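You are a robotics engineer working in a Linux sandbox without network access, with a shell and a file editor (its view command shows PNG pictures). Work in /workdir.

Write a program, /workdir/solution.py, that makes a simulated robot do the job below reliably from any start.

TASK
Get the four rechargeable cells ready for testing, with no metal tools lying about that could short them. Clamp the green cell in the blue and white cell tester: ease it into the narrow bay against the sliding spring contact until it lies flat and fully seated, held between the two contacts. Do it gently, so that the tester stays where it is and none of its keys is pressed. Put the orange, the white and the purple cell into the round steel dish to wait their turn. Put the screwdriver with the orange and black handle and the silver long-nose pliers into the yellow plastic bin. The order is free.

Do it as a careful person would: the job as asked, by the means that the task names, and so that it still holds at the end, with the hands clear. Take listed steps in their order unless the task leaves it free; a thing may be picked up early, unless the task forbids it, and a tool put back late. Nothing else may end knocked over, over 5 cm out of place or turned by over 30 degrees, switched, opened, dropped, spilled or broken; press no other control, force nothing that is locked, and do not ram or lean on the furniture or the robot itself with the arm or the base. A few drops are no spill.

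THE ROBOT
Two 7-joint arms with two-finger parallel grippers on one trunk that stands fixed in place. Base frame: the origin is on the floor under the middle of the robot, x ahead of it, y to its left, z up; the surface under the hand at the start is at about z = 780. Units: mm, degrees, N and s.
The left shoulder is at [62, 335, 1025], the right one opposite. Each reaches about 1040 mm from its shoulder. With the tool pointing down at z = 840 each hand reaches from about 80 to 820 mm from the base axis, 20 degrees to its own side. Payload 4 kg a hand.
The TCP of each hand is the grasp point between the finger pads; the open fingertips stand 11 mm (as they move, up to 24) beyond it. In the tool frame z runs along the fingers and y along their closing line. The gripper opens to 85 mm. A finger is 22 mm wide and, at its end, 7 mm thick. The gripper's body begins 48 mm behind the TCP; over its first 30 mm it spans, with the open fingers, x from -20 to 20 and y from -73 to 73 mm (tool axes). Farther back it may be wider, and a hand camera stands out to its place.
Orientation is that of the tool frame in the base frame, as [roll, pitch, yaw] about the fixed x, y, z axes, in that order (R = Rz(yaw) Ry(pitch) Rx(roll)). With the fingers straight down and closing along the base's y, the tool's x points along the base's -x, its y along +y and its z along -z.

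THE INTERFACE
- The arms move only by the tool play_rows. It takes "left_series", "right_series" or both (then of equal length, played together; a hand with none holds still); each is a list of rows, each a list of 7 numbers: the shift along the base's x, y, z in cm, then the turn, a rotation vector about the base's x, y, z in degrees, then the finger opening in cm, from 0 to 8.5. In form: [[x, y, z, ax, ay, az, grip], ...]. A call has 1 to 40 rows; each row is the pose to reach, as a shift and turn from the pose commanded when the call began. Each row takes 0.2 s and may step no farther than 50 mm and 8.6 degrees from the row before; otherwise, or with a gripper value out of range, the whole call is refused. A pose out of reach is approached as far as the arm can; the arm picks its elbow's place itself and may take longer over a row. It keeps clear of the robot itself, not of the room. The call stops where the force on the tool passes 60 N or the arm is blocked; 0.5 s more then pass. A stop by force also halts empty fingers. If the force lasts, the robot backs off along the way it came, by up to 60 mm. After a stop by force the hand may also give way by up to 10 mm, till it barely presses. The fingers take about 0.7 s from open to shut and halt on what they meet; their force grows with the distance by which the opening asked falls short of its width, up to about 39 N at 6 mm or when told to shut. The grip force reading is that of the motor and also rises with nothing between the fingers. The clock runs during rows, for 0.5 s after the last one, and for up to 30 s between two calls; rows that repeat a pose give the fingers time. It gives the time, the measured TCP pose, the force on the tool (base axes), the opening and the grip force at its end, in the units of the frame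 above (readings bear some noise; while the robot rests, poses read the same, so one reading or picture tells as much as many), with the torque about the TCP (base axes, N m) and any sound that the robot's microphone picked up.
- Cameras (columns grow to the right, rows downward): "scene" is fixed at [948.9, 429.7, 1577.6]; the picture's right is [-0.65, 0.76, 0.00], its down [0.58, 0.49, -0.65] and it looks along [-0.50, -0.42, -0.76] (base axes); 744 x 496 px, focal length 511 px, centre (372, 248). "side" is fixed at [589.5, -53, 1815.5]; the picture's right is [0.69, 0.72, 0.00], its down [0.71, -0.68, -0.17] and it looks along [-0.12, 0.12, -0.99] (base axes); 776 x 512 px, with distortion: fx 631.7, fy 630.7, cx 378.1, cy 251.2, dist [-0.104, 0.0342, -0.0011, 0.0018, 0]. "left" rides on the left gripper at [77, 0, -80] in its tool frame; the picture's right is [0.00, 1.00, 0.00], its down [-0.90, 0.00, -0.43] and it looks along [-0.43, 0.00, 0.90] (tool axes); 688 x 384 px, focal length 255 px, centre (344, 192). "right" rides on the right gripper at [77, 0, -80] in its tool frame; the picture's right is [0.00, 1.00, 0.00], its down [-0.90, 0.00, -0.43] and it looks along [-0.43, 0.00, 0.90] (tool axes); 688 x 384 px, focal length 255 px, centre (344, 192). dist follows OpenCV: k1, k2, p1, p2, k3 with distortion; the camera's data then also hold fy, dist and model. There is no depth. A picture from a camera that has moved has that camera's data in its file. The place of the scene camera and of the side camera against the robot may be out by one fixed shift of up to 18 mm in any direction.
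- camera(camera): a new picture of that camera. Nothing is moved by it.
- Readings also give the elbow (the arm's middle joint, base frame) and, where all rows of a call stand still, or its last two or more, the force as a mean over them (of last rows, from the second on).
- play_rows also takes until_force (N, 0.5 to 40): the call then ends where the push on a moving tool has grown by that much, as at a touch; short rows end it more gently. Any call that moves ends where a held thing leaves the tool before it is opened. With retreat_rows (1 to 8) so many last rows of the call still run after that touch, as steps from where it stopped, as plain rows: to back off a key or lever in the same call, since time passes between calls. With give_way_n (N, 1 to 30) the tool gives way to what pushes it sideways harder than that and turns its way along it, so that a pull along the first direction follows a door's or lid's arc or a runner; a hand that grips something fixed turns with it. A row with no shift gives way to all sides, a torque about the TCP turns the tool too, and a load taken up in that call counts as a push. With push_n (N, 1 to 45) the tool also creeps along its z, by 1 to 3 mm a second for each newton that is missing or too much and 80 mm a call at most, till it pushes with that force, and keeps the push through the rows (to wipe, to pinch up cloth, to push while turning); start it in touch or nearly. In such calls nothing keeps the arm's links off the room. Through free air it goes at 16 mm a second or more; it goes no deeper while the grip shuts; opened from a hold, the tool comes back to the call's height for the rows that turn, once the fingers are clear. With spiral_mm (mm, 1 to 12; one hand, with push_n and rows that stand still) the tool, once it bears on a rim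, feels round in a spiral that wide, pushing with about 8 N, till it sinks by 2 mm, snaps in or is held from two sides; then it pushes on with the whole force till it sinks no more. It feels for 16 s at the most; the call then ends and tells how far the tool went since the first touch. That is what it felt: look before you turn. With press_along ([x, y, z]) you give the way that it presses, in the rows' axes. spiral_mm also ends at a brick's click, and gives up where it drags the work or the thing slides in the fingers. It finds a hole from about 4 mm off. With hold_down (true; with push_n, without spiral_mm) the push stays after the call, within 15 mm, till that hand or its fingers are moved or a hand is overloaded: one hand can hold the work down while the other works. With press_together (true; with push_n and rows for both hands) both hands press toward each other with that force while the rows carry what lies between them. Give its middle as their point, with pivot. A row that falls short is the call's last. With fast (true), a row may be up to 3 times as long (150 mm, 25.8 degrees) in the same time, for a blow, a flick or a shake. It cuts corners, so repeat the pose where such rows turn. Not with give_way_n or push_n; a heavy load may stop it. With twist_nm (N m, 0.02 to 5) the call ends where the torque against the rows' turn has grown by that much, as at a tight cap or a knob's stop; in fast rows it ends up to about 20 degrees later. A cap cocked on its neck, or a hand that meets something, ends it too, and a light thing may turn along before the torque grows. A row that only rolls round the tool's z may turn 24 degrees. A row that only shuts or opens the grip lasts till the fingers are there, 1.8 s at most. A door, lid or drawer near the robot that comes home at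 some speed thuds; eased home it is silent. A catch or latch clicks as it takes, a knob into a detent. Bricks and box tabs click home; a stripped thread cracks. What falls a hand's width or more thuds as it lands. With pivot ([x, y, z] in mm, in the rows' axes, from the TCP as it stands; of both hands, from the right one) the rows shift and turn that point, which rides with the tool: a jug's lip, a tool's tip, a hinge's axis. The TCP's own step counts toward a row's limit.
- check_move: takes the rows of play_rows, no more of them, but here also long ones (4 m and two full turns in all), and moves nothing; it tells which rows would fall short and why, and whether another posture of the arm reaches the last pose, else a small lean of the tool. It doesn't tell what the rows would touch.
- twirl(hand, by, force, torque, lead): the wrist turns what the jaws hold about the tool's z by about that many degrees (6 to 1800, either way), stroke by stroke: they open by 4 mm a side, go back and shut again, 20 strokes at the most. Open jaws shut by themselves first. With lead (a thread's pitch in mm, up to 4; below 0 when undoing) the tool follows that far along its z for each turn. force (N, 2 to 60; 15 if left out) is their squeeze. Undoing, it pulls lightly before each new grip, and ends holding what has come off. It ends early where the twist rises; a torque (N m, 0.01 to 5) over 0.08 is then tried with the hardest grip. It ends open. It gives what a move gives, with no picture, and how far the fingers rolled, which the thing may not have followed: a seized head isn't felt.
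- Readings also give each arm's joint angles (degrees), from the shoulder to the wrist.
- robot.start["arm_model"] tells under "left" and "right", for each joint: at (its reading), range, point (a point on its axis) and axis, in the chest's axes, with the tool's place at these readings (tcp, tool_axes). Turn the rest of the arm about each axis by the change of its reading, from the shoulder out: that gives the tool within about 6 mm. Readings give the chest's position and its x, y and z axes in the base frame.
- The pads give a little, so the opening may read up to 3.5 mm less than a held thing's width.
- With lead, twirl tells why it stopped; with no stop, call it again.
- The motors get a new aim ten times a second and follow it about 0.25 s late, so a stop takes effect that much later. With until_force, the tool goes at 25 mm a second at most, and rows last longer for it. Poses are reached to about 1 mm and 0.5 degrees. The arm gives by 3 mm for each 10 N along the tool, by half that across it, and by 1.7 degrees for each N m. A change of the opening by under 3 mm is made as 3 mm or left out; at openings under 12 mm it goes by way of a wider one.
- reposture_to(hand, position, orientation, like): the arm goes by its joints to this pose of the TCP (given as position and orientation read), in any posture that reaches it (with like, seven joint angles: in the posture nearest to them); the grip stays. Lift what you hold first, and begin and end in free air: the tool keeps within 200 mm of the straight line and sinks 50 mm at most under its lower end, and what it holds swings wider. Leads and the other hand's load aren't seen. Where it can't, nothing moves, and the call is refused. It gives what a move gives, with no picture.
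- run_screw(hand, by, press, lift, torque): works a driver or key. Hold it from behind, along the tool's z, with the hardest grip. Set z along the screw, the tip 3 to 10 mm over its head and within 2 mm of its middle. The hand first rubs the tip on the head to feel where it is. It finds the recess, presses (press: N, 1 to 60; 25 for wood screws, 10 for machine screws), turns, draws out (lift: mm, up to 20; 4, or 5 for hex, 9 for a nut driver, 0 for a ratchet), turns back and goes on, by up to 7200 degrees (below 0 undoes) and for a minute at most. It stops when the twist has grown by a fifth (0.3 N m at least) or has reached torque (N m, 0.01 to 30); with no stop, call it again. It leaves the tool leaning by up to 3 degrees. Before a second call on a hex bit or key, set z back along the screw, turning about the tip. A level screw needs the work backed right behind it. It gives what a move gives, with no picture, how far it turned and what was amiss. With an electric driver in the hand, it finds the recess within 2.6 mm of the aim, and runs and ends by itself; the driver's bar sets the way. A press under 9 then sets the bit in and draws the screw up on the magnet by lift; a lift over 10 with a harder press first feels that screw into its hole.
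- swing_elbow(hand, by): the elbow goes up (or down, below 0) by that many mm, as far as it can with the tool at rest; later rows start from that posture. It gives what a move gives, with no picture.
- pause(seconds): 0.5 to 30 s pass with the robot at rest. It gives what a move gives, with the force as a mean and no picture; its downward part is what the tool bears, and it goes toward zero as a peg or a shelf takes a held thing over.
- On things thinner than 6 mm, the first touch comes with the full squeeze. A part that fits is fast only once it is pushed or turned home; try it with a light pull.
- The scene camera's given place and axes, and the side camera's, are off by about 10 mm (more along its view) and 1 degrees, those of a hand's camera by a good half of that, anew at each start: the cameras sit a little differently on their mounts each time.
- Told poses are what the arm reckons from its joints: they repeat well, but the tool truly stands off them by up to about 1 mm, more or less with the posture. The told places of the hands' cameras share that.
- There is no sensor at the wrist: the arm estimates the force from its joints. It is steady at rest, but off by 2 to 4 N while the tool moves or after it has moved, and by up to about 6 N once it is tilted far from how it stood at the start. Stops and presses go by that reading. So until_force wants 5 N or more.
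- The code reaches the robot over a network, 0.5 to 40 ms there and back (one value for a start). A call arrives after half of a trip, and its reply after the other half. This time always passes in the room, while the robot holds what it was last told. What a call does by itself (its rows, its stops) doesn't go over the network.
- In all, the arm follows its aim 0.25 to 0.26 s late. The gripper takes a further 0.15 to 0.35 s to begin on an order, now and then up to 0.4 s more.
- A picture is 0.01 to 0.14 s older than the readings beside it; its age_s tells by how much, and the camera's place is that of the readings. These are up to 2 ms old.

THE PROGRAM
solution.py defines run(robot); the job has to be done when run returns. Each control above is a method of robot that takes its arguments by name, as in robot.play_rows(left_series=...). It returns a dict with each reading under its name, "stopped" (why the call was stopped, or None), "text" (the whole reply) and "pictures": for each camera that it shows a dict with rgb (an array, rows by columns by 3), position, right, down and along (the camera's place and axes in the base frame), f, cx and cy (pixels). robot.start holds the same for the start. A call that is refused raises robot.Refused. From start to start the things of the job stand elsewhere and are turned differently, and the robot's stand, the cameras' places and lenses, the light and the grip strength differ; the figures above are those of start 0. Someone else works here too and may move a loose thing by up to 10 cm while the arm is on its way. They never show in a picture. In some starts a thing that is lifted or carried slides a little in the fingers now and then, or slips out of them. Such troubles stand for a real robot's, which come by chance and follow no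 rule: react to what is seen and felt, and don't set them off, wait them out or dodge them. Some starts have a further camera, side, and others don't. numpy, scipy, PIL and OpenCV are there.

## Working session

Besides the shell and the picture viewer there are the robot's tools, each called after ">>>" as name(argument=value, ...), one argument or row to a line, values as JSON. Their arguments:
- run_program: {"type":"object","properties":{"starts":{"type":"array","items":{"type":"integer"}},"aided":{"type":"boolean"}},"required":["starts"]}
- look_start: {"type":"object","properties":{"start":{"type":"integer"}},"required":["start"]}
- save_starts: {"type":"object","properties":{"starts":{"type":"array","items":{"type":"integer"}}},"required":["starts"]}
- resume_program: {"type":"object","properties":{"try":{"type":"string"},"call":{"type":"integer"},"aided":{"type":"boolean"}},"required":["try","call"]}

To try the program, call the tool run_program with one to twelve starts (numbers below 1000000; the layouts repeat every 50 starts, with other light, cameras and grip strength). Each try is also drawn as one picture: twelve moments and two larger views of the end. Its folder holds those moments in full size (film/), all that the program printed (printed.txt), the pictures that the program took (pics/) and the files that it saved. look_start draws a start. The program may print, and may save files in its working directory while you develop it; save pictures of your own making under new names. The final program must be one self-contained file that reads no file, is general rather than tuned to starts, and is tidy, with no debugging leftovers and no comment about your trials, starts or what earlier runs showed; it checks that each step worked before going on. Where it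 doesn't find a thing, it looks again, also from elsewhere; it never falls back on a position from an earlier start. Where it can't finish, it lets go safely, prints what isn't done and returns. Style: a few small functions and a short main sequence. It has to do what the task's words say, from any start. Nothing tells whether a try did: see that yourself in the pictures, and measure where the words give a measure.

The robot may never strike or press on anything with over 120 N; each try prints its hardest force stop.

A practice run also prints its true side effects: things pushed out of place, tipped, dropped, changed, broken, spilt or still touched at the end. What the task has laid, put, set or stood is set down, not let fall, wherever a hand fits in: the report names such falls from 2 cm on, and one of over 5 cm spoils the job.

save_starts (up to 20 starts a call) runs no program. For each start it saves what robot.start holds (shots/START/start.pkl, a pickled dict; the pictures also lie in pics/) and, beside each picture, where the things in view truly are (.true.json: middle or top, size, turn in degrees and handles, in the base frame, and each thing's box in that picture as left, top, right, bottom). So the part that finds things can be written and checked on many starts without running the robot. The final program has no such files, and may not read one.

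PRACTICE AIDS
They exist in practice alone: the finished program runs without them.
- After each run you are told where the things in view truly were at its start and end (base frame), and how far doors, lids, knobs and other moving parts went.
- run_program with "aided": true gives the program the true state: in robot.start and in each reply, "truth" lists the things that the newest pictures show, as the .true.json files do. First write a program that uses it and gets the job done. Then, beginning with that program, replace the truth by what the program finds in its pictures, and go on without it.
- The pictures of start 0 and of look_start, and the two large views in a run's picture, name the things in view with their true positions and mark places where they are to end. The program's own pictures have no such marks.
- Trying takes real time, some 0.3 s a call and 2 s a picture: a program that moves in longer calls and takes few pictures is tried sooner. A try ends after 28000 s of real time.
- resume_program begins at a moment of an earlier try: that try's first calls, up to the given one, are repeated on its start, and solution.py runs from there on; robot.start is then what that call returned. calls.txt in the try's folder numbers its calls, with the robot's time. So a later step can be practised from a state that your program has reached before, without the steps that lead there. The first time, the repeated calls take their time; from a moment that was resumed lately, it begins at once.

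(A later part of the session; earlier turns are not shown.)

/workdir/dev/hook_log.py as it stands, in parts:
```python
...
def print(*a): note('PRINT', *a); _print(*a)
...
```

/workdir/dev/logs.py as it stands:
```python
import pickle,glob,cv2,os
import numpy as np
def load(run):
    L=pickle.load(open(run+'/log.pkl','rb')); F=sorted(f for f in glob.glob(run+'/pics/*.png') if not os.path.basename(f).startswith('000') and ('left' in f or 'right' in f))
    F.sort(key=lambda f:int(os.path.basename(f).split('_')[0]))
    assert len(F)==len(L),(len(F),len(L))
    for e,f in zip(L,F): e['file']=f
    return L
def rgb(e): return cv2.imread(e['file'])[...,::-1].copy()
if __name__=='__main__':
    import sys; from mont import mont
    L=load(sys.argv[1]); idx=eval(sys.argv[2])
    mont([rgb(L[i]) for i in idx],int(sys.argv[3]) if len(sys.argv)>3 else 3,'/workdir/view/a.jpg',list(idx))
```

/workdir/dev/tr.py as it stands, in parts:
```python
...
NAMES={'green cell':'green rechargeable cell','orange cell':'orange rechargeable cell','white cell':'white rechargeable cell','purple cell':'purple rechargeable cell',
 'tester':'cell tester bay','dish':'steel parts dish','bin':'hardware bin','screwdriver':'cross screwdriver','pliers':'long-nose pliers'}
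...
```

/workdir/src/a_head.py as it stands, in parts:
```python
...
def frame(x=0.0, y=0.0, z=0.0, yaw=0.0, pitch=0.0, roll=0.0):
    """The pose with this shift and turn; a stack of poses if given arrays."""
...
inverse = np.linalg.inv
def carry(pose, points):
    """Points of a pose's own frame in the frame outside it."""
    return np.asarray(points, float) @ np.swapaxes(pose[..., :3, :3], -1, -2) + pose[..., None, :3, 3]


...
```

>>> run_program(
  starts=[77,79,80,82,83,84,112,106],
  aided=true,
)

```text
start 77: the program ran to its end; ended at 629 s after 263 calls; force stops 0; side effects: none; picture: runs/036_start77/film.png
truly, at the start (base frame, mm): green rechargeable cell middle [293.0, -68.0, 787.0], turned -179.0 degrees; cell tester bay top [414.0, -207.0, 798.0], turned -78.0 degrees; orange rechargeable cell middle [315.0, -144.0, 787.0], turned -99.0 degrees; steel parts dish middle [570.0, 110.0, 801.0], turned -90.0 degrees; white rechargeable cell middle [575.0, -139.0, 787.0], turned -174.0 degrees; purple rechargeable cell middle [397.0, -117.0, 787.0], turned 152.0 degrees; cross screwdriver middle [554.0, -25.0, 795.0], turned -172.0 degrees; hardware bin middle [335.0, 115.0, 842.0], turned -90.0 degrees; long-nose pliers middle [714.0, 2.0, 783.0], turned -12.0 degrees; tester spring contact middle [390.0, -212.0, 804.0], slid to -0.0 (shut 0.0, open 4.0); tester zero button middle [420.0, -226.0, 800.0], slid to -0.0 (shut 0.0, open 2.0); tester off button middle [408.0, -229.0, 800.0], slid to -0.0 (shut 0.0, open 2.0); tester hold button middle [432.0, -225.0, 800.0], slid to -0.0 (shut 0.0, open 2.0); tester test button middle [445.0, -223.0, 800.0], slid to -0.0 (shut 0.0, open 2.0); tester on button middle [459.0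, -221.0, 800.0], slid to -0.0 (shut 0.0, open 2.0); blue and white cell tester middle [455.0, -210.0, 795.0], turned -90.0 degrees
truly, at the end (base frame, mm): green rechargeable cell middle [415.0, -207.0, 805.0], turned 102.0 degrees; cell tester bay top [414.0, -207.0, 798.0], turned -78.0 degrees; orange rechargeable cell middle [588.0, 142.0, 801.0], turned -80.0 degrees; steel parts dish middle [570.0, 110.0, 801.0], turned -90.0 degrees; white rechargeable cell middle [551.0, 144.0, 801.0], turned -20.0 degrees; purple rechargeable cell middle [573.0, 78.0, 801.0], turned -21.0 degrees; cross screwdriver middle [334.0, 87.0, 804.0], turned -25.0 degrees; hardware bin middle [335.0, 115.0, 842.0], turned -90.0 degrees; long-nose pliers middle [320.0, 97.0, 787.0], turned -80.0 degrees; red link wire middle [278.0, -560.0, 849.0]; red link wire middle [281.0, -549.0, 846.0]; black link wire middle [270.0, -556.0, 846.0]; sensor wire middle [347.0, -482.0, 835.0]; black link wire middle [284.0, -561.0, 839.0]; fan wire middle [316.0, -580.0, 839.0]; red meter wire middle [325.0, -586.0, 835.0]
truly, parts that move: tester spring contact slides from 0 (shut) to 4 (open) mm: -0 at the start, -0 to 0.6 on the way, 0.5 at the end; tester zero button slides from 0 (shut) to 2 (open) mm: -0 at the start, -0 to -0 on the way, -0 at the end; tester off button slides from 0 (shut) to 2 (open) mm: -0 at the start, -0 to -0 on the way, -0 at the end; tester hold button slides from 0 (shut) to 2 (open) mm: -0 at the start, -0 to -0 on the way, -0 at the end; tester test button slides from 0 (shut) to 2 (open) mm: -0 at the start, -0 to -0 on the way, -0 at the end; tester on button slides from 0 (shut) to 2 (open) mm: -0 at the start, -0 to -0 on the way, -0 at the end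; pliers handle turns from 0 (shut) to 28 (open) degrees: -0 at the start, -0 to -0 on the way, 0 at the end; alcohol spray trigger turns from 0 (shut) to 20 (open) degrees: -0 at the start, -0 to -0 on the way, -0 at the end
pliers: it has slipped from the fingers
pliers: it has slipped from the fingers

start 79: the program ran to its end; ended at 558 s after 233 calls; force stops 0; side effects: none; picture: runs/036_start79/film.png
truly, at the start (base frame, mm): green rechargeable cell middle [314.0, -76.0, 787.0], turned -91.0 degrees; cell tester bay top [464.0, -207.0, 798.0], turned -78.0 degrees; orange rechargeable cell middle [297.0, -128.0, 787.0], turned 53.0 degrees; steel parts dish middle [628.0, 111.0, 801.0], turned 92.0 degrees; white rechargeable cell middle [650.0, -150.0, 787.0], turned -90.0 degrees; purple rechargeable cell middle [405.0, -109.0, 787.0], turned -171.0 degrees; cross screwdriver middle [495.0, -16.0, 795.0], turned 175.0 degrees; hardware bin middle [358.0, 119.0, 842.0], turned 88.0 degrees; long-nose pliers middle [846.0, 148.0, 783.0], turned 89.0 degrees; tester spring contact middle [440.0, -212.0, 804.0], slid to -0.0 (shut 0.0, open 4.0); tester off button middle [458.0, -229.0, 800.0], slid to -0.0 (shut 0.0, open 2.0); tester zero button middle [470.0, -226.0, 800.0], slid to -0.0 (shut 0.0, open 2.0); inlet wire middle [364.0, -343.0, 817.0]; tester hold button middle [482.0, -225.0, 800.0], slid to -0.0 (shut 0.0, open 2.0); earth wire middle [375.0, -333.0, 806.0]; tester test button middle [495.0, -223.0, 800.0], slid to -0.0 (shut 0.0, open 2.0)
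truly, at the end (base frame, mm): green rechargeable cell middle [465.0, -207.0, 805.0], turned -78.0 degrees; cell tester bay top [464.0, -207.0, 798.0], turned -78.0 degrees; orange rechargeable cell middle [604.0, 141.0, 801.0], turned 93.0 degrees; steel parts dish middle [628.0, 111.0, 801.0], turned 92.0 degrees; white rechargeable cell middle [612.0, 87.0, 801.0], turned -49.0 degrees; purple rechargeable cell middle [661.0, 128.0, 801.0], turned -28.0 degrees; cross screwdriver middle [359.0, 148.0, 804.0], turned 153.0 degrees; hardware bin middle [358.0, 119.0, 842.0], turned 88.0 degrees; long-nose pliers middle [380.0, 142.0, 787.0], turned 84.0 degrees; black link wire middle [320.0, -556.0, 846.0]; red link wire middle [328.0, -560.0, 849.0]; red link wire middle [331.0, -549.0, 846.0]; black link wire middle [334.0, -561.0, 839.0]; yellow control board middle [273.0, -550.0, 815.0], turned -90.0 degrees; sensor wire middle [397.0, -482.0, 835.0]; fan wire middle [366.0, -580.0, 839.0]
truly, parts that move: tester spring contact slides from 0 (shut) to 4 (open) mm: -0 at the start, -0 to 1 on the way, 0.5 at the end; tester off button slides from 0 (shut) to 2 (open) mm: -0 at the start, -0 to -0 on the way, -0 at the end; tester zero button slides from 0 (shut) to 2 (open) mm: -0 at the start, -0 to -0 on the way, -0 at the end; tester hold button slides from 0 (shut) to 2 (open) mm: -0 at the start, -0 to -0 on the way, -0 at the end; tester test button slides from 0 (shut) to 2 (open) mm: -0 at the start, -0 to -0 on the way, -0 at the end; pliers handle turns from 0 (shut) to 28 (open) degrees: -0 at the start, -0 to -0 on the way, 0 at the end; mains fan rotor turns from 0 (shut) to 360 (open) degrees: -0 at the start, -0 to -0 on the way, -0 at the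 end; tester on button slides from 0 (shut) to 2 (open) mm: -0 at the start, -0 to -0 on the way, -0 at the end
orange cell: it has slid in the fingers

start 80: the program ran to its end; ended at 584 s after 243 calls; force stops 0; side effects: none; picture: runs/036_start80/film.png
truly, at the start (base frame, mm): green rechargeable cell middle [320.0, -65.0, 787.0], turned 109.0 degrees; cell tester bay top [464.0, -207.0, 798.0], turned -78.0 degrees; orange rechargeable cell middle [334.0, -125.0, 787.0], turned 124.0 degrees; steel parts dish middle [620.0, 110.0, 801.0], turned -90.0 degrees; white rechargeable cell middle [650.0, -150.0, 787.0], turned -90.0 degrees; purple rechargeable cell middle [461.0, -121.0, 787.0], turned -156.0 degrees; cross screwdriver middle [614.0, -65.0, 795.0], turned 27.0 degrees; hardware bin middle [410.0, 89.0, 842.0], turned -92.0 degrees; long-nose pliers middle [777.0, 103.0, 783.0], turned 167.0 degrees; inlet wire middle [364.0, -343.0, 817.0]; earth wire middle [375.0, -333.0, 806.0]; brown live wire middle [362.0, -346.0, 806.0]; mains fan rotor middle [323.0, -303.0, 800.0], turned to -0.0 degrees (shut 0.0, open 360.0); tester off button middle [458.0, -229.0, 800.0], slid to -0.0 (shut 0.0, open 2.0); tester zero button middle [470.0, -226.0, 800.0], slid to -0.0 (shut 0.0, open 2.0); tester hold button middle [482.0, -225.0, 800.0], slid to -0.0 (shut 0.0, open 2.0)
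truly, at the end (base frame, mm): green rechargeable cell middle [464.0, -207.0, 805.0], turned 102.0 degrees; cell tester bay top [463.0, -207.0, 798.0], turned -78.0 degrees; orange rechargeable cell middle [602.0, 92.0, 801.0], turned 102.0 degrees; steel parts dish middle [620.0, 110.0, 801.0], turned -90.0 degrees; white rechargeable cell middle [617.0, 142.0, 801.0], turned -18.0 degrees; purple rechargeable cell middle [638.0, 81.0, 801.0], turned 162.0 degrees; cross screwdriver middle [414.0, 87.0, 799.0], turned 12.0 degrees; hardware bin middle [410.0, 89.0, 842.0], turned -92.0 degrees; long-nose pliers middle [379.0, 96.0, 787.0], turned -103.0 degrees; black link wire middle [320.0, -556.0, 846.0]; red link wire middle [328.0, -560.0, 849.0]; red link wire middle [331.0, -549.0, 846.0]; black link wire middle [334.0, -561.0, 839.0]; yellow control board middle [273.0, -550.0, 815.0], turned -90.0 degrees; sensor wire middle [397.0, -482.0, 835.0]; fan wire middle [366.0, -580.0, 839.0]
truly, parts that move: mains fan rotor turns from 0 (shut) to 360 (open) degrees: -0 at the start, -0 to -0 on the way, -0 at the end; tester off button slides from 0 (shut) to 2 (open) mm: -0 at the start, -0 to -0 on the way, -0 at the end; tester zero button slides from 0 (shut) to 2 (open) mm: -0 at the start, -0 to -0 on the way, -0 at the end; tester hold button slides from 0 (shut) to 2 (open) mm: -0 at the start, -0 to -0 on the way, -0 at the end; pliers handle turns from 0 (shut) to 28 (open) degrees: -0 at the start, -0 to 0.5 on the way, 0.3 at the end; tester test button slides from 0 (shut) to 2 (open) mm: -0 at the start, -0 to -0 on the way, -0 at the end; tester on button slides from 0 (shut) to 2 (open) mm: -0 at the start, -0 to -0 on the way, -0 at the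 end; tester spring contact slides from 0 (shut) to 4 (open) mm: -0 at the start, -0 to 0.6 on the way, 0.5 at the end
pliers: the hand met something
pliers: it has slipped from the fingers
pliers: lost sight of the pliers
white cell: it has slid in the fingers
white cell: it has slid in the fingers

start 82: the program ran to its end; ended at 764 s after 343 calls; force stops 0; side effects: cell tester was dropped, not set down; picture: runs/036_start82/film.png
truly, at the start (base frame, mm): green rechargeable cell middle [330.0, 60.0, 787.0], turned -90.0 degrees; cell tester bay top [464.0, -107.0, 798.0], turned -78.0 degrees; orange rechargeable cell middle [310.0, -30.0, 787.0], turned -90.0 degrees; steel parts dish middle [620.0, 225.0, 801.0], turned 162.0 degrees; white rechargeable cell middle [638.0, -56.0, 787.0], turned -11.0 degrees; purple rechargeable cell middle [440.0, -2.0, 787.0], turned 5.0 degrees; cross screwdriver middle [561.0, 74.0, 795.0], turned -170.0 degrees; hardware bin middle [385.0, 215.0, 842.0], turned -90.0 degrees; long-nose pliers middle [760.0, 140.0, 783.0], turned 0.0 degrees; inlet wire middle [364.0, -243.0, 817.0]; mains fan rotor middle [323.0, -203.0, 800.0], turned to -0.0 degrees (shut 0.0, open 360.0); earth wire middle [375.0, -233.0, 806.0]; brown live wire middle [362.0, -246.0, 806.0]; shielding bag with spare parts middle [406.0, -130.0, 786.0], turned -90.0 degrees; tester hold button middle [482.0, -125.0, 800.0], slid to -0.0 (shut 0.0, open 2.0); tester test button middle [495.0, -123.0, 800.0], slid to -0.0 (shut 0.0, open 2.0)
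truly, at the end (base frame, mm): green rechargeable cell middle [460.0, -94.0, 805.0], turned -75.0 degrees; cell tester bay top [460.0, -95.0, 798.0], turned -75.0 degrees; orange rechargeable cell middle [584.0, 222.0, 801.0], turned -132.0 degrees; steel parts dish middle [620.0, 225.0, 801.0], turned 162.0 degrees; white rechargeable cell middle [630.0, 198.0, 801.0], turned -32.0 degrees; purple rechargeable cell middle [640.0, 250.0, 801.0], turned -52.0 degrees; cross screwdriver middle [377.0, 172.0, 796.0], turned -16.0 degrees; hardware bin middle [385.0, 215.0, 842.0], turned -90.0 degrees; long-nose pliers middle [400.0, 234.0, 787.0], turned 85.0 degrees; red link wire middle [328.0, -460.0, 849.0]; black link wire middle [320.0, -456.0, 846.0]; red link wire middle [331.0, -449.0, 846.0]; black link wire middle [334.0, -461.0, 839.0]; yellow control board middle [273.0, -450.0, 815.0], turned -90.0 degrees; fan wire middle [366.0, -480.0, 839.0]; red meter wire middle [375.0, -486.0, 835.0]
truly, parts that move: mains fan rotor turns from 0 (shut) to 360 (open) degrees: -0 at the start, -0 to -0 on the way, -0 at the end; tester hold button slides from 0 (shut) to 2 (open) mm: -0 at the start, -0 to -0 on the way, -0 at the end; tester test button slides from 0 (shut) to 2 (open) mm: -0 at the start, -0 to -0 on the way, -0 at the end; pliers handle turns from 0 (shut) to 28 (open) degrees: -0 at the start, -0 to 1 on the way, -0 at the end; alcohol spray trigger turns from 0 (shut) to 20 (open) degrees: -0 at the start, -0 to -0 on the way, -0 at the end; tester off button slides from 0 (shut) to 2 (open) mm: -0 at the start, -0 to -0 on the way, -0 at the end; tester on button slides from 0 (shut) to 2 (open) mm: -0 at the start, -0 to -0 on the way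, -0 at the end; tester zero button slides from 0 (shut) to 2 (open) mm: -0 at the start, -0 to -0 on the way, -0 at the end
white cell: it has slid in the fingers
green cell: the fingers did not take it
green cell: the fingers did not take it

start 83: the program ran to its end; ended at 527 s after 217 calls; force stops 0; side effects: none; picture: runs/036_start83/film.png
truly, at the start (base frame, mm): green rechargeable cell middle [325.0, 19.0, 787.0], turned -79.0 degrees; cell tester bay top [464.0, -107.0, 798.0], turned -78.0 degrees; orange rechargeable cell middle [308.0, -50.0, 787.0], turned -70.0 degrees; steel parts dish middle [623.0, 176.0, 801.0], turned -11.0 degrees; white rechargeable cell middle [638.0, -32.0, 787.0], turned 152.0 degrees; purple rechargeable cell middle [480.0, -14.0, 787.0], turned -91.0 degrees; cross screwdriver middle [563.0, 46.0, 795.0], turned 178.0 degrees; hardware bin middle [364.0, 165.0, 842.0], turned 95.0 degrees; long-nose pliers middle [786.0, 81.0, 783.0], turned 179.0 degrees; tester spring contact middle [440.0, -112.0, 804.0], slid to -0.0 (shut 0.0, open 4.0); inlet wire middle [364.0, -243.0, 817.0]; mains fan rotor middle [323.0, -203.0, 800.0], turned to -0.0 degrees (shut 0.0, open 360.0); earth wire middle [375.0, -233.0, 806.0]; tester off button middle [458.0, -129.0, 800.0], slid to -0.0 (shut 0.0, open 2.0); tester zero button middle [470.0, -126.0, 800.0], slid to -0.0 (shut 0.0, open 2.0); brown live wire middle [362.0, -246.0, 806.0]
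truly, at the end (base frame, mm): green rechargeable cell middle [464.0, -107.0, 805.0], turned -78.0 degrees; cell tester bay top [464.0, -107.0, 798.0], turned -78.0 degrees; orange rechargeable cell middle [631.0, 196.0, 801.0], turned 22.0 degrees; steel parts dish middle [623.0, 176.0, 801.0], turned -11.0 degrees; white rechargeable cell middle [598.0, 205.0, 801.0], turned 3.0 degrees; purple rechargeable cell middle [626.0, 148.0, 801.0], turned -177.0 degrees; cross screwdriver middle [365.0, 144.0, 799.0], turned -155.0 degrees; hardware bin middle [364.0, 165.0, 842.0], turned 95.0 degrees; long-nose pliers middle [386.0, 190.0, 787.0], turned -86.0 degrees; red link wire middle [328.0, -460.0, 849.0]; black link wire middle [320.0, -456.0, 846.0]; red link wire middle [331.0, -449.0, 846.0]; black link wire middle [334.0, -461.0, 839.0]; fan wire middle [366.0, -480.0, 839.0]; yellow control board middle [273.0, -450.0, 815.0], turned -90.0 degrees; red meter wire middle [375.0, -486.0, 835.0]
truly, parts that move: tester spring contact slides from 0 (shut) to 4 (open) mm: -0 at the start, -0 to 1 on the way, 0.5 at the end; mains fan rotor turns from 0 (shut) to 360 (open) degrees: -0 at the start, -0 to -0 on the way, -0 at the end; tester off button slides from 0 (shut) to 2 (open) mm: -0 at the start, -0 to -0 on the way, -0 at the end; tester zero button slides from 0 (shut) to 2 (open) mm: -0 at the start, -0 to -0 on the way, -0 at the end; alcohol spray trigger turns from 0 (shut) to 20 (open) degrees: -0 at the start, -0 to -0 on the way, -0 at the end; pliers handle turns from 0 (shut) to 28 (open) degrees: -0 at the start, -0 to 2.1 on the way, 1.9 at the end; tester on button slides from 0 (shut) to 2 (open) mm: -0 at the start, -0 to -0 on the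 way, -0 at the end; tester test button slides from 0 (shut) to 2 (open) mm: -0 at the start, -0 to -0 on the way, -0 at the end

start 84: the program ran to its end; ended at 535 s after 221 calls; force stops 0; side effects: none; picture: runs/036_start84/film.png
truly, at the start (base frame, mm): green rechargeable cell middle [324.0, 48.0, 787.0], turned -42.0 degrees; cell tester bay top [464.0, -107.0, 798.0], turned -78.0 degrees; orange rechargeable cell middle [299.0, -28.0, 787.0], turned -1.0 degrees; steel parts dish middle [625.0, 175.0, 801.0], turned -4.0 degrees; white rechargeable cell middle [650.0, -50.0, 787.0], turned -90.0 degrees; purple rechargeable cell middle [408.0, -10.0, 787.0], turned -41.0 degrees; cross screwdriver middle [562.0, 34.0, 795.0], turned 19.0 degrees; hardware bin middle [351.0, 216.0, 842.0], turned 72.0 degrees; long-nose pliers middle [760.0, 140.0, 783.0], turned 0.0 degrees; inlet wire middle [364.0, -243.0, 817.0]; mains fan rotor middle [323.0, -203.0, 800.0], turned to -0.0 degrees (shut 0.0, open 360.0); earth wire middle [375.0, -233.0, 806.0]; tester off button middle [458.0, -129.0, 800.0], slid to -0.0 (shut 0.0, open 2.0); brown live wire middle [362.0, -246.0, 806.0]; tester zero button middle [470.0, -126.0, 800.0], slid to -0.0 (shut 0.0, open 2.0); shielding bag with spare parts middle [406.0, -130.0, 786.0], turned -90.0 degrees
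truly, at the end (base frame, mm): green rechargeable cell middle [467.0, -105.0, 805.0], turned -78.0 degrees; cell tester bay top [467.0, -106.0, 798.0], turned -78.0 degrees; orange rechargeable cell middle [661.0, 174.0, 801.0], turned 162.0 degrees; steel parts dish middle [625.0, 175.0, 801.0], turned -4.0 degrees; white rechargeable cell middle [630.0, 211.0, 801.0], turned -59.0 degrees; purple rechargeable cell middle [607.0, 147.0, 801.0], turned 122.0 degrees; cross screwdriver middle [366.0, 253.0, 796.0], turned 149.0 degrees; hardware bin middle [351.0, 216.0, 842.0], turned 72.0 degrees; long-nose pliers middle [352.0, 261.0, 787.0], turned 50.0 degrees; red link wire middle [328.0, -460.0, 849.0]; black link wire middle [320.0, -456.0, 846.0]; red link wire middle [331.0, -449.0, 846.0]; black link wire middle [334.0, -461.0, 839.0]; yellow control board middle [273.0, -450.0, 815.0], turned -90.0 degrees; fan wire middle [366.0, -480.0, 839.0]; red meter wire middle [375.0, -486.0, 835.0]
truly, parts that move: mains fan rotor turns from 0 (shut) to 360 (open) degrees: -0 at the start, -0 to -0 on the way, -0 at the end; tester off button slides from 0 (shut) to 2 (open) mm: -0 at the start, -0 to -0 on the way, -0 at the end; tester zero button slides from 0 (shut) to 2 (open) mm: -0 at the start, -0 to -0 on the way, -0 at the end; pliers handle turns from 0 (shut) to 28 (open) degrees: -0 at the start, -0 to 0.3 on the way, 0.3 at the end; alcohol spray trigger turns from 0 (shut) to 20 (open) degrees: -0 at the start, -0 to -0 on the way, -0 at the end; tester on button slides from 0 (shut) to 2 (open) mm: -0 at the start, -0 to -0 on the way, -0 at the end; tester test button slides from 0 (shut) to 2 (open) mm: -0 at the start, -0 to -0 on the way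, -0 at the end; tester hold button slides from 0 (shut) to 2 (open) mm: -0 at the start, -0 to -0 on the way, -0 at the end

start 112: the program ran to its end; ended at 860 s after 330 calls; force stops 0; side effects: none; picture: runs/036_start112/film.png
truly, at the start (base frame, mm): green rechargeable cell middle [336.0, -25.0, 787.0], turned -58.0 degrees; cell tester bay top [464.0, -157.0, 798.0], turned -78.0 degrees; orange rechargeable cell middle [349.0, -79.0, 787.0], turned 127.0 degrees; steel parts dish middle [600.0, 116.0, 801.0], turned -1.0 degrees; white rechargeable cell middle [666.0, -94.0, 787.0], turned 95.0 degrees; purple rechargeable cell middle [413.0, -55.0, 787.0], turned -80.0 degrees; cross screwdriver middle [588.0, -31.0, 795.0], turned -8.0 degrees; hardware bin middle [355.0, 137.0, 842.0], turned 71.0 degrees; long-nose pliers middle [755.0, 187.0, 783.0], turned -177.0 degrees; inlet wire middle [364.0, -293.0, 817.0]; tester spring contact middle [440.0, -162.0, 804.0], slid to -0.0 (shut 0.0, open 4.0); tester off button middle [458.0, -179.0, 800.0], slid to -0.0 (shut 0.0, open 2.0); earth wire middle [375.0, -283.0, 806.0]; tester zero button middle [470.0, -176.0, 800.0], slid to -0.0 (shut 0.0, open 2.0); tester hold button middle [482.0, -175.0, 800.0], slid to -0.0 (shut 0.0, open 2.0); brown live wire middle [362.0, -296.0, 806.0]
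truly, at the end (base frame, mm): green rechargeable cell middle [466.0, -156.0, 805.0], turned -78.0 degrees; cell tester bay top [465.0, -157.0, 798.0], turned -78.0 degrees; orange rechargeable cell middle [615.0, 143.0, 801.0], turned 179.0 degrees; steel parts dish middle [600.0, 116.0, 801.0], turned -1.0 degrees; white rechargeable cell middle [607.0, 91.0, 801.0], turned 59.0 degrees; purple rechargeable cell middle [570.0, 139.0, 801.0], turned 0.0 degrees; cross screwdriver middle [364.0, 163.0, 799.0], turned 140.0 degrees; hardware bin middle [355.0, 137.0, 842.0], turned 71.0 degrees; long-nose pliers middle [328.0, 107.0, 787.0], turned -131.0 degrees; red link wire middle [328.0, -510.0, 849.0]; black link wire middle [320.0, -506.0, 846.0]; red link wire middle [331.0, -499.0, 846.0]; black link wire middle [334.0, -511.0, 839.0]; yellow control board middle [273.0, -500.0, 815.0], turned -90.0 degrees; fan wire middle [366.0, -530.0, 839.0]; sensor wire middle [397.0, -432.0, 835.0]
truly, parts that move: tester spring contact slides from 0 (shut) to 4 (open) mm: -0 at the start, -0 to 0.9 on the way, 0.5 at the end; tester off button slides from 0 (shut) to 2 (open) mm: -0 at the start, -0 to -0 on the way, -0 at the end; tester zero button slides from 0 (shut) to 2 (open) mm: -0 at the start, -0 to -0 on the way, -0 at the end; tester hold button slides from 0 (shut) to 2 (open) mm: -0 at the start, -0 to -0 on the way, -0 at the end; pliers handle turns from 0 (shut) to 28 (open) degrees: -0 at the start, -0 to 0.9 on the way, -0 at the end; mains fan rotor turns from 0 (shut) to 360 (open) degrees: -0 at the start, -0 to -0 on the way, -0 at the end; tester on button slides from 0 (shut) to 2 (open) mm: -0 at the start, -0 to -0 on the way, -0 at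 the end; tester test button slides from 0 (shut) to 2 (open) mm: -0 at the start, -0 to -0 on the way, -0 at the end
pliers: the move was cut short
pliers: it has slipped from the fingers
pliers: lost sight of the pliers
pliers: lost sight of the pliers
pliers: the pliers moved
screwdriver: it has slipped from the fingers
screwdriver: the screwdriver moved
white cell: it has slid in the fingers
white cell: it has slid in the fingers
white cell: it has slid in the fingers
white cell: it has slid in the fingers

start 106: the program ran to its end; ended at 530 s after 217 calls; force stops 0; side effects: none; picture: runs/036_start106/film.png
truly, at the start (base frame, mm): green rechargeable cell middle [297.0, 14.0, 787.0], turned 140.0 degrees; cell tester bay top [414.0, -107.0, 798.0], turned -78.0 degrees; orange rechargeable cell middle [322.0, -50.0, 787.0], turned 179.0 degrees; steel parts dish middle [509.0, 209.0, 801.0], turned -166.0 degrees; white rechargeable cell middle [600.0, -50.0, 787.0], turned -90.0 degrees; purple rechargeable cell middle [370.0, -10.0, 787.0], turned -90.0 degrees; cross screwdriver middle [475.0, 39.0, 795.0], turned -3.0 degrees; hardware bin middle [310.0, 199.0, 842.0], turned -7.0 degrees; long-nose pliers middle [733.0, 89.0, 783.0], turned 170.0 degrees; tester zero button middle [420.0, -126.0, 800.0], slid to -0.0 (shut 0.0, open 2.0); tester hold button middle [432.0, -125.0, 800.0], slid to -0.0 (shut 0.0, open 2.0); tester off button middle [408.0, -129.0, 800.0], slid to -0.0 (shut 0.0, open 2.0); tester test button middle [445.0, -123.0, 800.0], slid to -0.0 (shut 0.0, open 2.0); tester on button middle [459.0, -121.0, 800.0], slid to -0.0 (shut 0.0, open 2.0); inlet wire middle [314.0, -243.0, 817.0];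 blue and white cell tester middle [455.0, -110.0, 795.0], turned -90.0 degrees
truly, at the end (base frame, mm): green rechargeable cell middle [415.0, -106.0, 805.0], turned 102.0 degrees; cell tester bay top [414.0, -107.0, 798.0], turned -78.0 degrees; orange rechargeable cell middle [525.0, 224.0, 801.0], turned -160.0 degrees; steel parts dish middle [509.0, 209.0, 801.0], turned -166.0 degrees; white rechargeable cell middle [498.0, 246.0, 801.0], turned -19.0 degrees; purple rechargeable cell middle [514.0, 178.0, 801.0], turned -20.0 degrees; cross screwdriver middle [323.0, 202.0, 803.0], turned 62.0 degrees; hardware bin middle [310.0, 199.0, 842.0], turned -7.0 degrees; long-nose pliers middle [293.0, 174.0, 787.0], turned 131.0 degrees; red link wire middle [278.0, -460.0, 849.0]; black link wire middle [270.0, -456.0, 846.0]; red link wire middle [281.0, -449.0, 846.0]; black link wire middle [284.0, -461.0, 839.0]; fan wire middle [316.0, -480.0, 839.0]; red meter wire middle [325.0, -486.0, 835.0]; black meter wire middle [328.0, -487.0, 834.0]
truly, parts that move: tester zero button slides from 0 (shut) to 2 (open) mm: -0 at the start, -0 to -0 on the way, -0 at the end; tester hold button slides from 0 (shut) to 2 (open) mm: -0 at the start, -0 to -0 on the way, -0 at the end; tester off button slides from 0 (shut) to 2 (open) mm: -0 at the start, -0 to -0 on the way, -0 at the end; tester test button slides from 0 (shut) to 2 (open) mm: -0 at the start, -0 to -0 on the way, -0 at the end; tester on button slides from 0 (shut) to 2 (open) mm: -0 at the start, -0 to -0 on the way, -0 at the end; alcohol spray trigger turns from 0 (shut) to 20 (open) degrees: -0 at the start, -0 to -0 on the way, -0 at the end; pliers handle turns from 0 (shut) to 28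 (open) degrees: -0 at the start, -0 to -0 on the way, 0 at the end; mains fan rotor turns from 0 (shut) to 360 (open) degrees: -0 at the start, -0 to -0 on the way, -0 at the end
```

```bash
cd /workdir; sed -n '/JOB green/,$p' runs/036_start82/log.txt | grep -v -E "rise/move|SPOT (bin|pliers|screw|dish|white|purple|orange)|swing/follow|GRASP left" | sed 's/\/move\/follow//; s/ j7.*[0-9]  $//' | cut -c1-150 | sed -n '14,125p'
```

```text
   439.7 right pick_up/lift [329.1  60.9 852.3] gap 14.4 F [-0.9 -0.4 -1.5]
   441.0 right pick_up/lift [409.7  60.3 877.4] gap 14.4 F [-1.2  0.9 -1.6]
LOOK 53 bring_home/pick_up/lift/look
    FIT gauge [-1.9 -0.3  3.7] 0.87
LOOK 54 seat/approach/confirm/look
    FIT gauge [ 0.19 -0.72  1.02] 0.89
    SPOT tester 0.93 [ 464.4 -106.7  780. ] 11.8 err [0.4 0.3 0. ] 0.3  
   451.2 right approach/lower [ 464.9 -106.8  872.6] gap 14.0 F [-1.4  0.2 -0.7]
LOOK 55 seat/approach/confirm/look
    FIT gauge [-0.1 -1.1  2.2] 0.89
    SPOT tester 0.97 [ 464.3 -106.3  780. ] 11.9 err [0.4 0.6 0. ] 0.4  
   452.0 right bring_home/seat [ 465.7 -105.8  861.1] gap 14.0 F [-1.3  0.  -0.3]
   453.6 right seat/lower [ 465.6 -105.7  834.2] gap 14.0 F [-0.2  0.2  0.2]
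   455.3 right bring_home/seat [ 469.5 -105.4  833.9] gap 14.0 F [-1.1 -0.1 -1.7]
   456.6 right bring_home/seat [ 469.2 -105.   831.9] gap 14.0 F [-1.2 -0.2 -1.2]
   457.8 right bring_home/seat [ 467.6 -106.   830.6] gap 14.0 F [ 0.1  0.5 -1.2]
   459.3 right bring_home/seat [ 464.2 -106.   830.6] gap 14.0 F [ 1.7  0.6 -1.1]
   460.0 right bring_home/seat [ 464.4 -105.9  831.6] gap 14.0 F [ 0.9 -0.2 -1.2]
   461.7 right release/set_grip [ 464.4 -105.9  831.6] gap 22.6 F [ 1.  -0.2 -1. ]
   462.8 right bring_home/seat [ 463.4 -106.5  856.4] gap 22.6 F [ 0.3 -0.1 -1.9]
   464.7 right press/set_grip [ 463.9 -106.2  856.8] gap 0.0 F [-0.5 -0.1 -1.5]
   465.4 right seat/press [ 470.9 -104.9  848. ] gap 0.0 F [-0.9  1.1 -0.2]
   467.6 right seat/press [ 471.2 -103.8  841. ] gap 0.0 F [-4.3  0.2 15.2]
   468.5 right seat/press [ 471.3 -105.1  848.3] gap 0.0 F [ 0.2  0.7 -2. ]
   469.2 right seat/press [ 457.4 -107.8  848.7] gap 0.0 F [ 0.4  0.5 -1.1]
   471.3 right seat/press [ 457.2 -106.8  838.9] gap 0.0 F [-2.5 -0.7 12.2]
   472.2 right seat/press [ 456.8 -108.   848.1] gap 0.0 F [ 0.3  0.3 -2.3]
   476.8 right press/set_grip [ 457.2 -107.6  989.7] gap 84.6 F [-0.1  1.1 -0.2]
   487.4 right travel/lower [ 464.2 -106.4  855.1] gap 84.6 F [-0.5  1.2  1.4]
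LOOK 56 bring_home/seat/check_seat/look
   504.6 right travel/lower [ 464.4 -106.2  855.2] gap 84.6 F [-0.4 -0.3  1. ]
LOOK 57 bring_home/seat/check_seat/look
    SPOT tester 0.92 [ 466.6 -106.3  780. ] 12.1 err [1.7 0.4 0. ] 0.6  
    FIT seat [-0.2  0.9  3.5 -0.1 -8. ] 0.88
    GRASP right 8.0 [ 0.   0.  27.5] [  0.  -0. 180.] 14
   515.5 right pick_up/set_grip [ 463.9 -106.1  990. ] gap 30.0 F [-0.9  0.6 -0.8]
LOOK 58 bring_home/pick_up/confirm/look
    SPOT tester 0.96 [ 466.5 -106.2  780. ] 12.3 err [1.7 0.5 0. ] 0.8  
    SPOT green cell 0.91 [ 465.9 -105.4  798. ] 13.3 err [-0.2 -0.4 -3. ] 2.3  
   520.8 right pick_up/lower [ 466.  -105.1  875.6] gap 30.0 F [-1.1 -0.7  1.6]
LOOK 59 bring_home/pick_up/confirm/look
    SPOT tester 0.93 [ 466.1 -105.9  780. ] 12.3 err [1.3 0.9 0. ] 0.8  
    SPOT green cell 0.92 [ 465.5 -105.   798. ] 11.6 err [-0.5  0.1 -3. ] 0.6  
   521.7 right bring_home/pick_up [ 465.2 -104.7  865.5] gap 30.0 F [0.5 0.3 0.3]
   523.9 right pick_up/lower [ 465.1 -104.9  825.5] gap 30.0 F [-0.7  1.1  1.1]
   525.6 right pick_up/set_grip [ 465.1 -105.1  825.5] gap 24.2 F [-0.5  0.4  0.5]
   526.9 right release/set_grip [ 465.1 -105.1  825.4] gap 24.2 F [-0.2  0.8 -0.1]
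PRINT green cell: the fingers did not take it
    GRASP right 2.5 [ 1.2  0.  30.3] [  0.  -3. 180.] 14
   533.0 right pick_up/set_grip [ 466.7 -104.6  989.7] gap 29.6 F [-0.5  0.2 -0.8]
LOOK 60 bring_home/pick_up/confirm/look
    SPOT tester 0.94 [463.3 -99.1 780. ] 6.6 err [0.4 0.9 0. ] 1.1 JUMP 7 
    SPOT green cell 0.92 [463.8 -97.7 798. ] 6.7 err [0.8 0.2 0. ] 0.7 JUMP 7 
   538.1 right pick_up/lower [465.1 -97.4 878.2] gap 29.6 F [-1.6 -0.6  0.9]
LOOK 61 bring_home/pick_up/confirm/look
    SPOT tester 0.95 [463.  -98.6 780. ] 6.6 err [0.2 1.4 0. ] 1.1  
    SPOT green cell 0.97 [461.6 -97.  798. ] 6.4 err [-1.2  1.2  0. ] 0.4  
   539.0 right bring_home/pick_up [462.8 -96.3 867.7] gap 29.6 F [-0.7  0.7  0.3]
   541.1 right pick_up/lower [462.7 -96.3 827.9] gap 29.6 F [-0.6 -0.7  1.4]
   543.0 right pick_up/set_grip [463.3 -96.5 829.7] gap 13.7 F [-1.  -1.5  2.6]
   544.3 right pick_up/lift [463.1 -96.7 874.2] gap 13.7 F [-0.8 -0.1 -2.1]
   545.2 right pick_up/lift [497.  -97.  898.1] gap 13.3 F [-2.2  0.1 -1.8]
LOOK 62 bring_home/pick_up/lift/look
    FIT gauge [-2.7 -0.9  2.9] 0.80
LOOK 63 seat/approach/confirm/look
    FIT gauge [ 0.17 -1.16  1.54] 0.84
    SPOT tester 0.95 [460.9 -98.8 780. ] 6.9 err [1.  1.1 0. ] 0.4  
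   553.0 right approach/lower [462.8 -99.  876.2] gap 13.3 F [-0.8 -0.6  0.6]
LOOK 64 seat/approach/confirm/look
    FIT gauge [ 0.17 -1.15  1.05] 0.87
    SPOT tester 0.97 [461.1 -98.4 780. ] 6.9 err [1.2 1.5 0. ] 0.4  
   553.9 right bring_home/seat [464.1 -98.6 864.7] gap 13.3 F [-1.8  0.4  0.3]
   555.4 right seat/lower [463.1 -98.4 837.8] gap 13.3 F [-0.6  0.4  1. ]
   557.1 right bring_home/seat [467.8 -97.8 838.2] gap 13.3 F [-1.6 -0.1 -0.8]
   558.5 right bring_home/seat [466.8 -97.4 835.6] gap 13.3 F [-0.6 -0.6 -1.9]
   559.8 right bring_home/seat [465.4 -97.5 834.7] gap 13.3 F [ 0.3  0.6 -1.3]
   561.3 right bring_home/seat [462.2 -98.1 834.8] gap 13.3 F [ 1.6 -0.5 -2.3]
   562.0 right bring_home/seat [461.9 -98.1 835.1] gap 13.3 F [ 1.  -0.4 -3.6]
   563.7 right release/set_grip [461.9 -98.1 835.5] gap 21.8 F [-0.1 -0.4 -2.1]
   564.8 right bring_home/seat [461.7 -98.1 861.2] gap 21.8 F [-0.8  0.1 -2.1]
   566.5 right press/set_grip [461.7 -98.1 861. ] gap 0.0 F [-0.8  0.1 -2.1]
   567.2 right seat/press [468.3 -97.7 848.2] gap 0.0 F [-1.  -1.2  0.2]
   569.4 right seat/press [468.4 -97.1 841. ] gap 0.0 F [-3.4 -2.5 15. ]
   570.3 right seat/press [467.9 -97.7 848.2] gap 0.0 F [ 0.1 -0.6 -2. ]
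   571.0 right seat/press [454.7 -99.6 849.1] gap 0.0 F [ 0.8  0.6 -1. ]
   573.1 right seat/press [454.6 -98.9 839.2] gap 0.0 F [-2.9 -1.4 12.4]
   574.0 right seat/press [453.8 -99.3 848.7] gap 0.0 F [-0.8  0.2 -2.3]
   578.7 right press/set_grip [453.8 -99.4 990.5] gap 84.6 F [ 0.1  0.2 -0.4]
   589.4 right travel/lower [461.2 -98.7 854.6] gap 84.6 F [-0.5  0.   0.9]
LOOK 65 bring_home/seat/check_seat/look
   606.6 right travel/lower [460.9 -98.1 854.8] gap 84.6 F [-1.  -0.6  1. ]
LOOK 66 bring_home/seat/check_seat/look
    SPOT tester 0.93 [462.9 -98.6 780. ] 7.0 err [0.9 0.3 0. ] 0.5  
    FIT seat [-0.7  0.7  3.1 -0.4 -7.8] 0.90
    GRASP right 6.0 [ 0.   0.  27.9] [-0. -0.  0.] 14
   617.2 right pick_up/set_grip [459.4 -98.7 990.2] gap 30.0 F [-0.4 -0.1 -0.1]
LOOK 67 bring_home/pick_up/confirm/look
    SPOT tester 0.94 [462.5 -98.2 780. ] 7.3 err [0.6 0.7 0. ] 0.8  
    SPOT green cell 0.92 [463.9 -97.8 801.3] 7.0 err [0.9 0.1 0.3] 3.0  
   622.2 right pick_up/lower [460.  -98.4 878.8] gap 30.0 F [0.3 1.4 1.8]
LOOK 68 bring_home/pick_up/confirm/look
    SPOT tester 0.95 [462.1 -99.1 780. ] 7.2 err [ 0.1 -0.1  0. ] 0.7  
    SPOT green cell 0.94 [463.9 -98.2 801.3] 6.5 err [ 0.8 -0.2  0.3] 2.5  
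   623.1 right bring_home/pick_up [459.5 -98.5 868.7] gap 30.0 F [0.6 0.7 1.5]
   625.2 right pick_up/lower [460.7 -98.6 828.3] gap 30.0 F [-0.1 -0.9  1.3]
   626.9 right pick_up/set_grip [460.8 -98.6 828.5] gap 22.6 F [-0.2 -0.6  1.7]
   629.0 right release/set_grip [460.6 -98.7 828.7] gap 22.6 F [-0.2 -0.5  1. ]
PRINT green cell: the fingers did not take it
    GRASP right 6.0 [ 0.   0.  27.8] [  0.  -0. 180.] 14
   643.6 right pick_up/set_grip [459.8 -98.  990. ] gap 30.4 F [1.7 1.1 0. ]
LOOK 69 bring_home/pick_up/confirm/look
    SPOT tester 0.95 [462.2 -98.2 780. ] 7.1 err [1.3 0.6 0. ] 0.6  
```

```bash
cd /workdir; cat dev/vis.py | head -60; grep -E "FIT mount" runs/036_start82/log.txt; cat > dev/gtruth.py <<'E'
import sys
from vis import *
for run in sorted(r for q in sys.argv[1].split('|') for r in glob.glob('/workdir/runs/'+q)):
    L=pickle.load(open(run+'/log.pkl','rb')); out=[]
    for i,e in enumerate(L):
        if e['load']=='green cell':
            t=e['truth'].get('green rechargeable cell')
            if t:
                c=carry(inverse(e['tool']),[t['centre']])[0]; nxt=L[i+1]['grasp'][1]; b=(inverse(nxt)@frame(z=7))
                out.append(f"{i}: true {np.round(c,1)} tilt {t['tilt']} | est {np.round(b[:3,3],1)} p {np.degrees(np.arcsin(b[2,0])):.1f}")
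    print(run.split('/')[-1],*out[:3],sep='\n   ')
E
cd dev; python3 gtruth.py 036_start82
```

```text
import sys,time; sys.path.insert(0,'/workdir/dev')
from logs import *; from tr import *; from mont import mont
exec(''.join(open(f'/workdir/src/{f}.py').read() for f in ('a_head','b_things','c_see')))
from types import SimpleNamespace as NS
Grasp=namedtuple('Grasp','merit tool width')
SH={'tester':tester_shape(),'bin':bin_shape(),'dish':dish_shape(),'screwdriver':screwdriver_shape(),'pliers':pliers_shape(0),**{c+' cell':cell_shape(c) for c in('green','orange','purple','white')}}
M0=frame(77,0,-80,yaw=90,roll=-25.4)
def view(e,arm,hide=True):
    arm.pose,arm.gap=e['tool'],e['gap']; arm.load=NS(shape=SH[e['load']]) if e['load'] else None; arm.grasp=Grasp(*e['grasp'][:3]) if e['grasp'] else None
    im=rgb(e); v=View({**e['pic'],'rgb':im},arm); v.rgb=im
    if arm.load and hide: v.hide(inverse(arm.grasp.tool@arm.mount),arm.load.shape.body)
    return v
def tpose(e,name):
    t=true_xyzyaw(name,e['truth'])
    return None if t is None else frame(*t)
def arms_of(run):
    M=pickle.load(open('/workdir/dev/mounts.pkl','rb'))[run]
    return {s:NS(mount=M[s],calibrated=True) for s in M}
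def err(name,T,P):
    d=inverse(T)@P; a=heading(d)
    if 'cell' in name: a=(a+90)%180-90
    if name=='dish': a=0; d=P-T
    return np.array([d[0,3],d[1,3],a])
def draw(v,shape,pose,span=2,k=3,local=False,box=None):
    im=cv2.resize(v.rgb,None,fx=k,fy=k,interpolation=cv2.INTER_CUBIC); P=pose if local else v.local(pose); pts=[]
    for line in shape.edges:
        t=trace(v,line,P,span)
        if t:
            for a,b,w in zip(v.pixels(carry(P,t.points)),t.pixels,t.weights):
                cv2.circle(im,(a*k).astype(int).tolist(),1,(255,0,0),-1); cv2.circle(im,(b*k).astype(int).tolist(),1,(0,255,0) if w>.6 else (0,0,255),-1); pts.append(a*k)
    if box:
        c=(np.min(pts,0)+np.max(pts,0))/2 if pts else np.array(im.shape[1::-1])/2; h=max(np.ptp(pts,axis=0).max()*.6+20,50) if pts else 500
        im=cv2.resize(cv2.getRectSubPix(im,(int(2*h),int(2*h)),tuple(map(float,c))),(box,box),interpolation=cv2.INTER_AREA)
    return im

def make():
    tester,dish,tub=Thing('tester',tester_shape()),Thing('dish',dish_shape()),Thing('bin',bin_shape())
    job=[Thing('pliers',*map(pliers_shape,(0,7,14,21,28)),home=tub),Thing('screwdriver',screwdriver_shape(),home=tub)]+[Thing(c+' cell',cell_shape(c),home=tester if c=='green' else dish) for c in ('white','purple','orange','green')]
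    return {t.name:t for t in [tub,dish,tester]+job[::-1]}
    FIT mount [ 4.3  3.6  0.  -7.2  0.5  7.1  0.   0.3  0.4] 0.89
    FIT mount [-3.3  9.3 -0.2 -6.2 -0.4  6.4  0.1 -0.6 -0.2] 0.96
036_start82
   53: true [ 1.1  0.8 20.6] tilt 0 | est [ 0.5  0.  20.9] p -3.7
   54: true [ 0.6 -0.2 20.5] tilt 9 | est [-0.   0.  21.6] p -4.7
   55: true [ 0.5 -0.4 20.8] tilt 10 | est [-0.8  0.  22.7] p -6.9
```

```bash
cd /workdir/dev; cat > gstat.py <<'E'
import sys
from vis import *
def truth_in_tool(e):
    t=e['truth'].get(NAMES[e['load']])
    return t and (carry(inverse(e['tool']),[t['centre']])[0], t['tilt'])
for run in sorted(r for q in sys.argv[1].split('|') for r in glob.glob('/workdir/runs/'+q)):
    try: L=pickle.load(open(run+'/log.pkl','rb'))
    except: continue
    prev=None; rows=[]
    for i,e in enumerate(L[:-1]):
        if e['load']==sys.argv[2] and truth_in_tool(e) and L[i+1]['grasp']:
            c,tilt=truth_in_tool(e); b=inverse(L[i+1]['grasp'][1])@frame(z=7); a=inverse(e['grasp'][1])@frame(z=7)
            if 'lift' in e['tag']: rows.append([a,[]])
            if rows: rows[-1][1].append((c,b))
    P=lambda m:np.degrees(np.arctan2(m[2,0]*np.sign(m[0,0]),abs(m[0,0])))
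    for a,r in rows[:1]:
        print(run[-8:],'plan',np.round(a[[0,2],3],1),'true',*[np.round(c[[0,2]]).astype(int) for c,b in r],'est',np.round(r[-1][1][[0,2],3],1),'dp',*[f'{P(b)-P(a):.1f}' for c,b in r])
E
python3 gstat.py '026*|027*|029*|036*' 'green cell'
```

```text
_start50 plan [ 0.  20.5] true [-1 20] [-1 19] [-1 20] est [ 0.  19.4] dp 2.0 3.3 3.5
_start56 plan [-0.  20.5] true [ 1 20] [ 0 20] [ 1 20] est [-0.9 21.9] dp -0.1 1.2 1.3
_start57 plan [-0.  20.5] true [ 0 20] [ 0 20] [-1 20] est [-0.2 20.2] dp -0.0 -0.3 -0.2
_start58 plan [-0.  20.5] true [ 0 19] [ 0 19] [-1 19] est [-1.2 19.9] dp 4.3 4.7 4.9
_start59 plan [ 0.  20.5] true [ 0 20] [-1 20] [-1 20] est [ 0.9 18.9] dp -0.5 -1.3 -1.7
_start60 plan [-0.  20.5] true [ 0 21] [ 0 20] [ 0 20] est [ 0.7 19.4] dp -0.9 -1.4 -1.7
_start61 plan [-0.  20.5] true [ 1 20] [ 1 20] [ 1 21] est [ 1.5 20.3] dp 3.5 3.3 3.6
_start81 plan [ 0.  20.5] true [-1 20] [ 0 20] [-1 20] est [-0.6 20. ] dp 0.2 0.0 0.1
start110 plan [-0.  20.5] true [-1 20] [-1 21] [-1 20] est [-0.4 21.1] dp 0.9 0.1 0.1
_start62 plan [-0.  20.5] true [ 2 20] [ 2 21] [ 2 20] est [-0.4 20. ] dp 3.2 3.3 -1.3
_start63 plan [-0.  20.5] true [ 0 20] [ 0 21] [ 0 21] est [ 0.6 20.6] dp 2.6 2.9 3.4
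_start64 plan [ 0.  20.5] true [-1 20] [ 0 20] [ 1 20] est [-0.1 20.5] dp -0.2 0.1 -0.3
_start65 plan [-0.  20.5] true [ 0 20] [ 0 20] [ 0 20] est [ 0.  19.7] dp 3.4 3.2 3.9
_start66 plan [ 0.  20.6] true [-1 23] [-1 23] [-1 22] est [-0.4 22.2] dp 0.2 0.9 1.1
_start67 plan [ 0.  20.5] true [-1 20] [ 0 20] [-1 20] est [-0.7 21.2] dp 1.0 0.2 0.1
_start68 plan [-0.  20.5] true [-1 21] [ 0 21] [ 0 20] est [-1.1 21.2] dp 0.2 0.4 0.4
_start69 plan [-0.  20.5] true [ 0 20] [ 0 19] [ 1 19] est [-0.1 20.9] dp 0.5 1.2 1.3
_start70 plan [ 0.  20.5] true [ 0 21] [ 0 20] [ 0 21] est [-0.3 21.3] dp 0.8 0.9 -0.1
_start71 plan [ 0.  21.8] true [ 2 21] [ 1 22] [ 1 22] est [ 1.  20.7] dp 3.1 3.6 3.1
_start72 plan [ 0.  20.5] true [ 0 20] [-1 20] [-1 20] est [-0.3 20.5] dp 0.1 0.2 0.0
_start73 plan [ 0.  20.5] true [ 1 20] [ 0 20] [ 1 20] est [-0.4 21. ] dp 3.8 4.0 4.9
_start74 plan [ 0.  20.5] true [ 1 20] [ 0 20] [ 1 20] est [-0.6 20.8] dp 0.8 1.0 0.7
_start75 plan [ 0.  20.5] true [ 1 20] [ 1 20] [ 1 20] est [ 0.5 20.4] dp 4.0 4.8 4.5
_start76 plan [-0.  20.5] true [ 0 20] [-1 20] [ 0 20] est [ 0.2 19.7] dp 3.1 3.9 3.5
start106 plan [ 0.  20.5] true [ 0 21] [ 0 21] [ 0 20] est [-0.7 21.8] dp -0.1 0.1 0.7
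start112 plan [-0.  20.5] true [ 1 20] [ 0 20] [ 0 20] est [ 0.6 20.4] dp 3.9 3.7 4.3
_start77 plan [ 0.  20.5] true [ 0 20] [ 0 20] [ 0 20] est [-0.4 20.7] dp 0.1 0.6 0.7
_start79 plan [ 0.  20.5] true [ 0 20] [ 0 21] [ 0 20] est [ 0.6 20.1] dp 4.0 3.8 3.9
_start80 plan [ 0.  20.5] true [ 0 20] [ 0 20] [ 0 20] est [-0.3 20.2] dp -0.1 -0.3 -0.1
_start82 plan [ 0.  20.5] true [ 1 21] [ 1 20] [ 0 21] est [-0.8 22.7] dp 3.7 4.7 6.9
_start83 plan [ 0.  20.5] true [ 1 20] [ 1 19] [ 1 19] est [ 1.2 18.7] dp 2.7 2.8 2.9
_start84 plan [-0.  20.5] true [ 1 21] [ 1 21] [ 1 20] est [-2.1 22.3] dp 3.2 4.7 1.7
```

```bash
cd /workdir/dev; cat > gslide.py <<'E'
import sys
from vis import *
from collections import Counter
n=Counter()
for run in sorted(r for q in sys.argv[1].split('|') for r in glob.glob('/workdir/runs/'+q)):
    try: L=pickle.load(open(run+'/log.pkl','rb'))
    except: continue
    seq=[]
    for i,e in enumerate(L[:-1]):
        if e['load']:
            t=e['truth'].get(NAMES[e['load']])
            if 'lift' in e['tag']: seq.append((e['load'],[],e['grasp'][1])); n[e['load']]+=1
            if t and seq: seq[-1][1].append((i,carry(inverse(e['tool']),[t['centre']])[0]))
    for name,r,g in seq:
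        if not r: continue
        c=np.array([x for _,x in r])
        off=np.abs(c-carry(inverse(g),[(0,0,7)])[0])[:,[0,2]].max() if 'cell' in name else 0
        if np.ptp(c,axis=0).max()>(2.6 if 'cell' in name else 3.5) or off>2.8: print(run[-12:],name,r[0][0],*[np.round(x).astype(int) for x in c], 'off',round(off,1))
print(n)
E
python3 gslide.py '01[5-9]*|02*|036*' | cut -c1-170
```

```text
/016_start20 green cell 60 [ 1  0 19] [ 0  0 19] [ 1  0 18] off 4.8
/016_start20 green cell 80 [ 2 -1 18] [ 1  0 19] [ 1  0 19] off 4.7
/016_start20 green cell 118 [ 2  0 21] [ 3  0 20] [ 2 -1 21] off 4.0
/016_start20 green cell 134 [-2  0 19] [-1  0 19] [-2 -1 19] [-2 -1 19] [-2  0 19] [-2  0 19] off 4.3
/023_start31 white cell 30 [ 3  0 23] [ 3  0 22] [ 4  0 22] off 3.6
/023_start31 white cell 64 [ 4  1 22] [ 5 -1 23] [ 4 -1 23] [ 4  0 23] [ 4 -1 23] off 4.7
/024_start50 screwdriver 30 [46 -1 19] [47 -2 23] [48 -1 23] off 0
/026_start61 white cell 30 [ 3  1 21] [ 2  0 21] [ 3  0 21] off 2.9
/027_start62 green cell 55 [ 2  0 20] [ 3  0 21] [ 3  0 21] off 2.9
/029_start70 pliers 20 [ 29 -13  24] [ 28 -12  28] [ 28 -13  29] off 0
/029_start71 screwdriver 24 [59  1 13] [56 -1 13] [56 -1 13] off 0
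Counter({'green cell': 82, 'pliers': 66, 'screwdriver': 65, 'white cell': 65, 'purple cell': 64, 'orange cell': 64})
```

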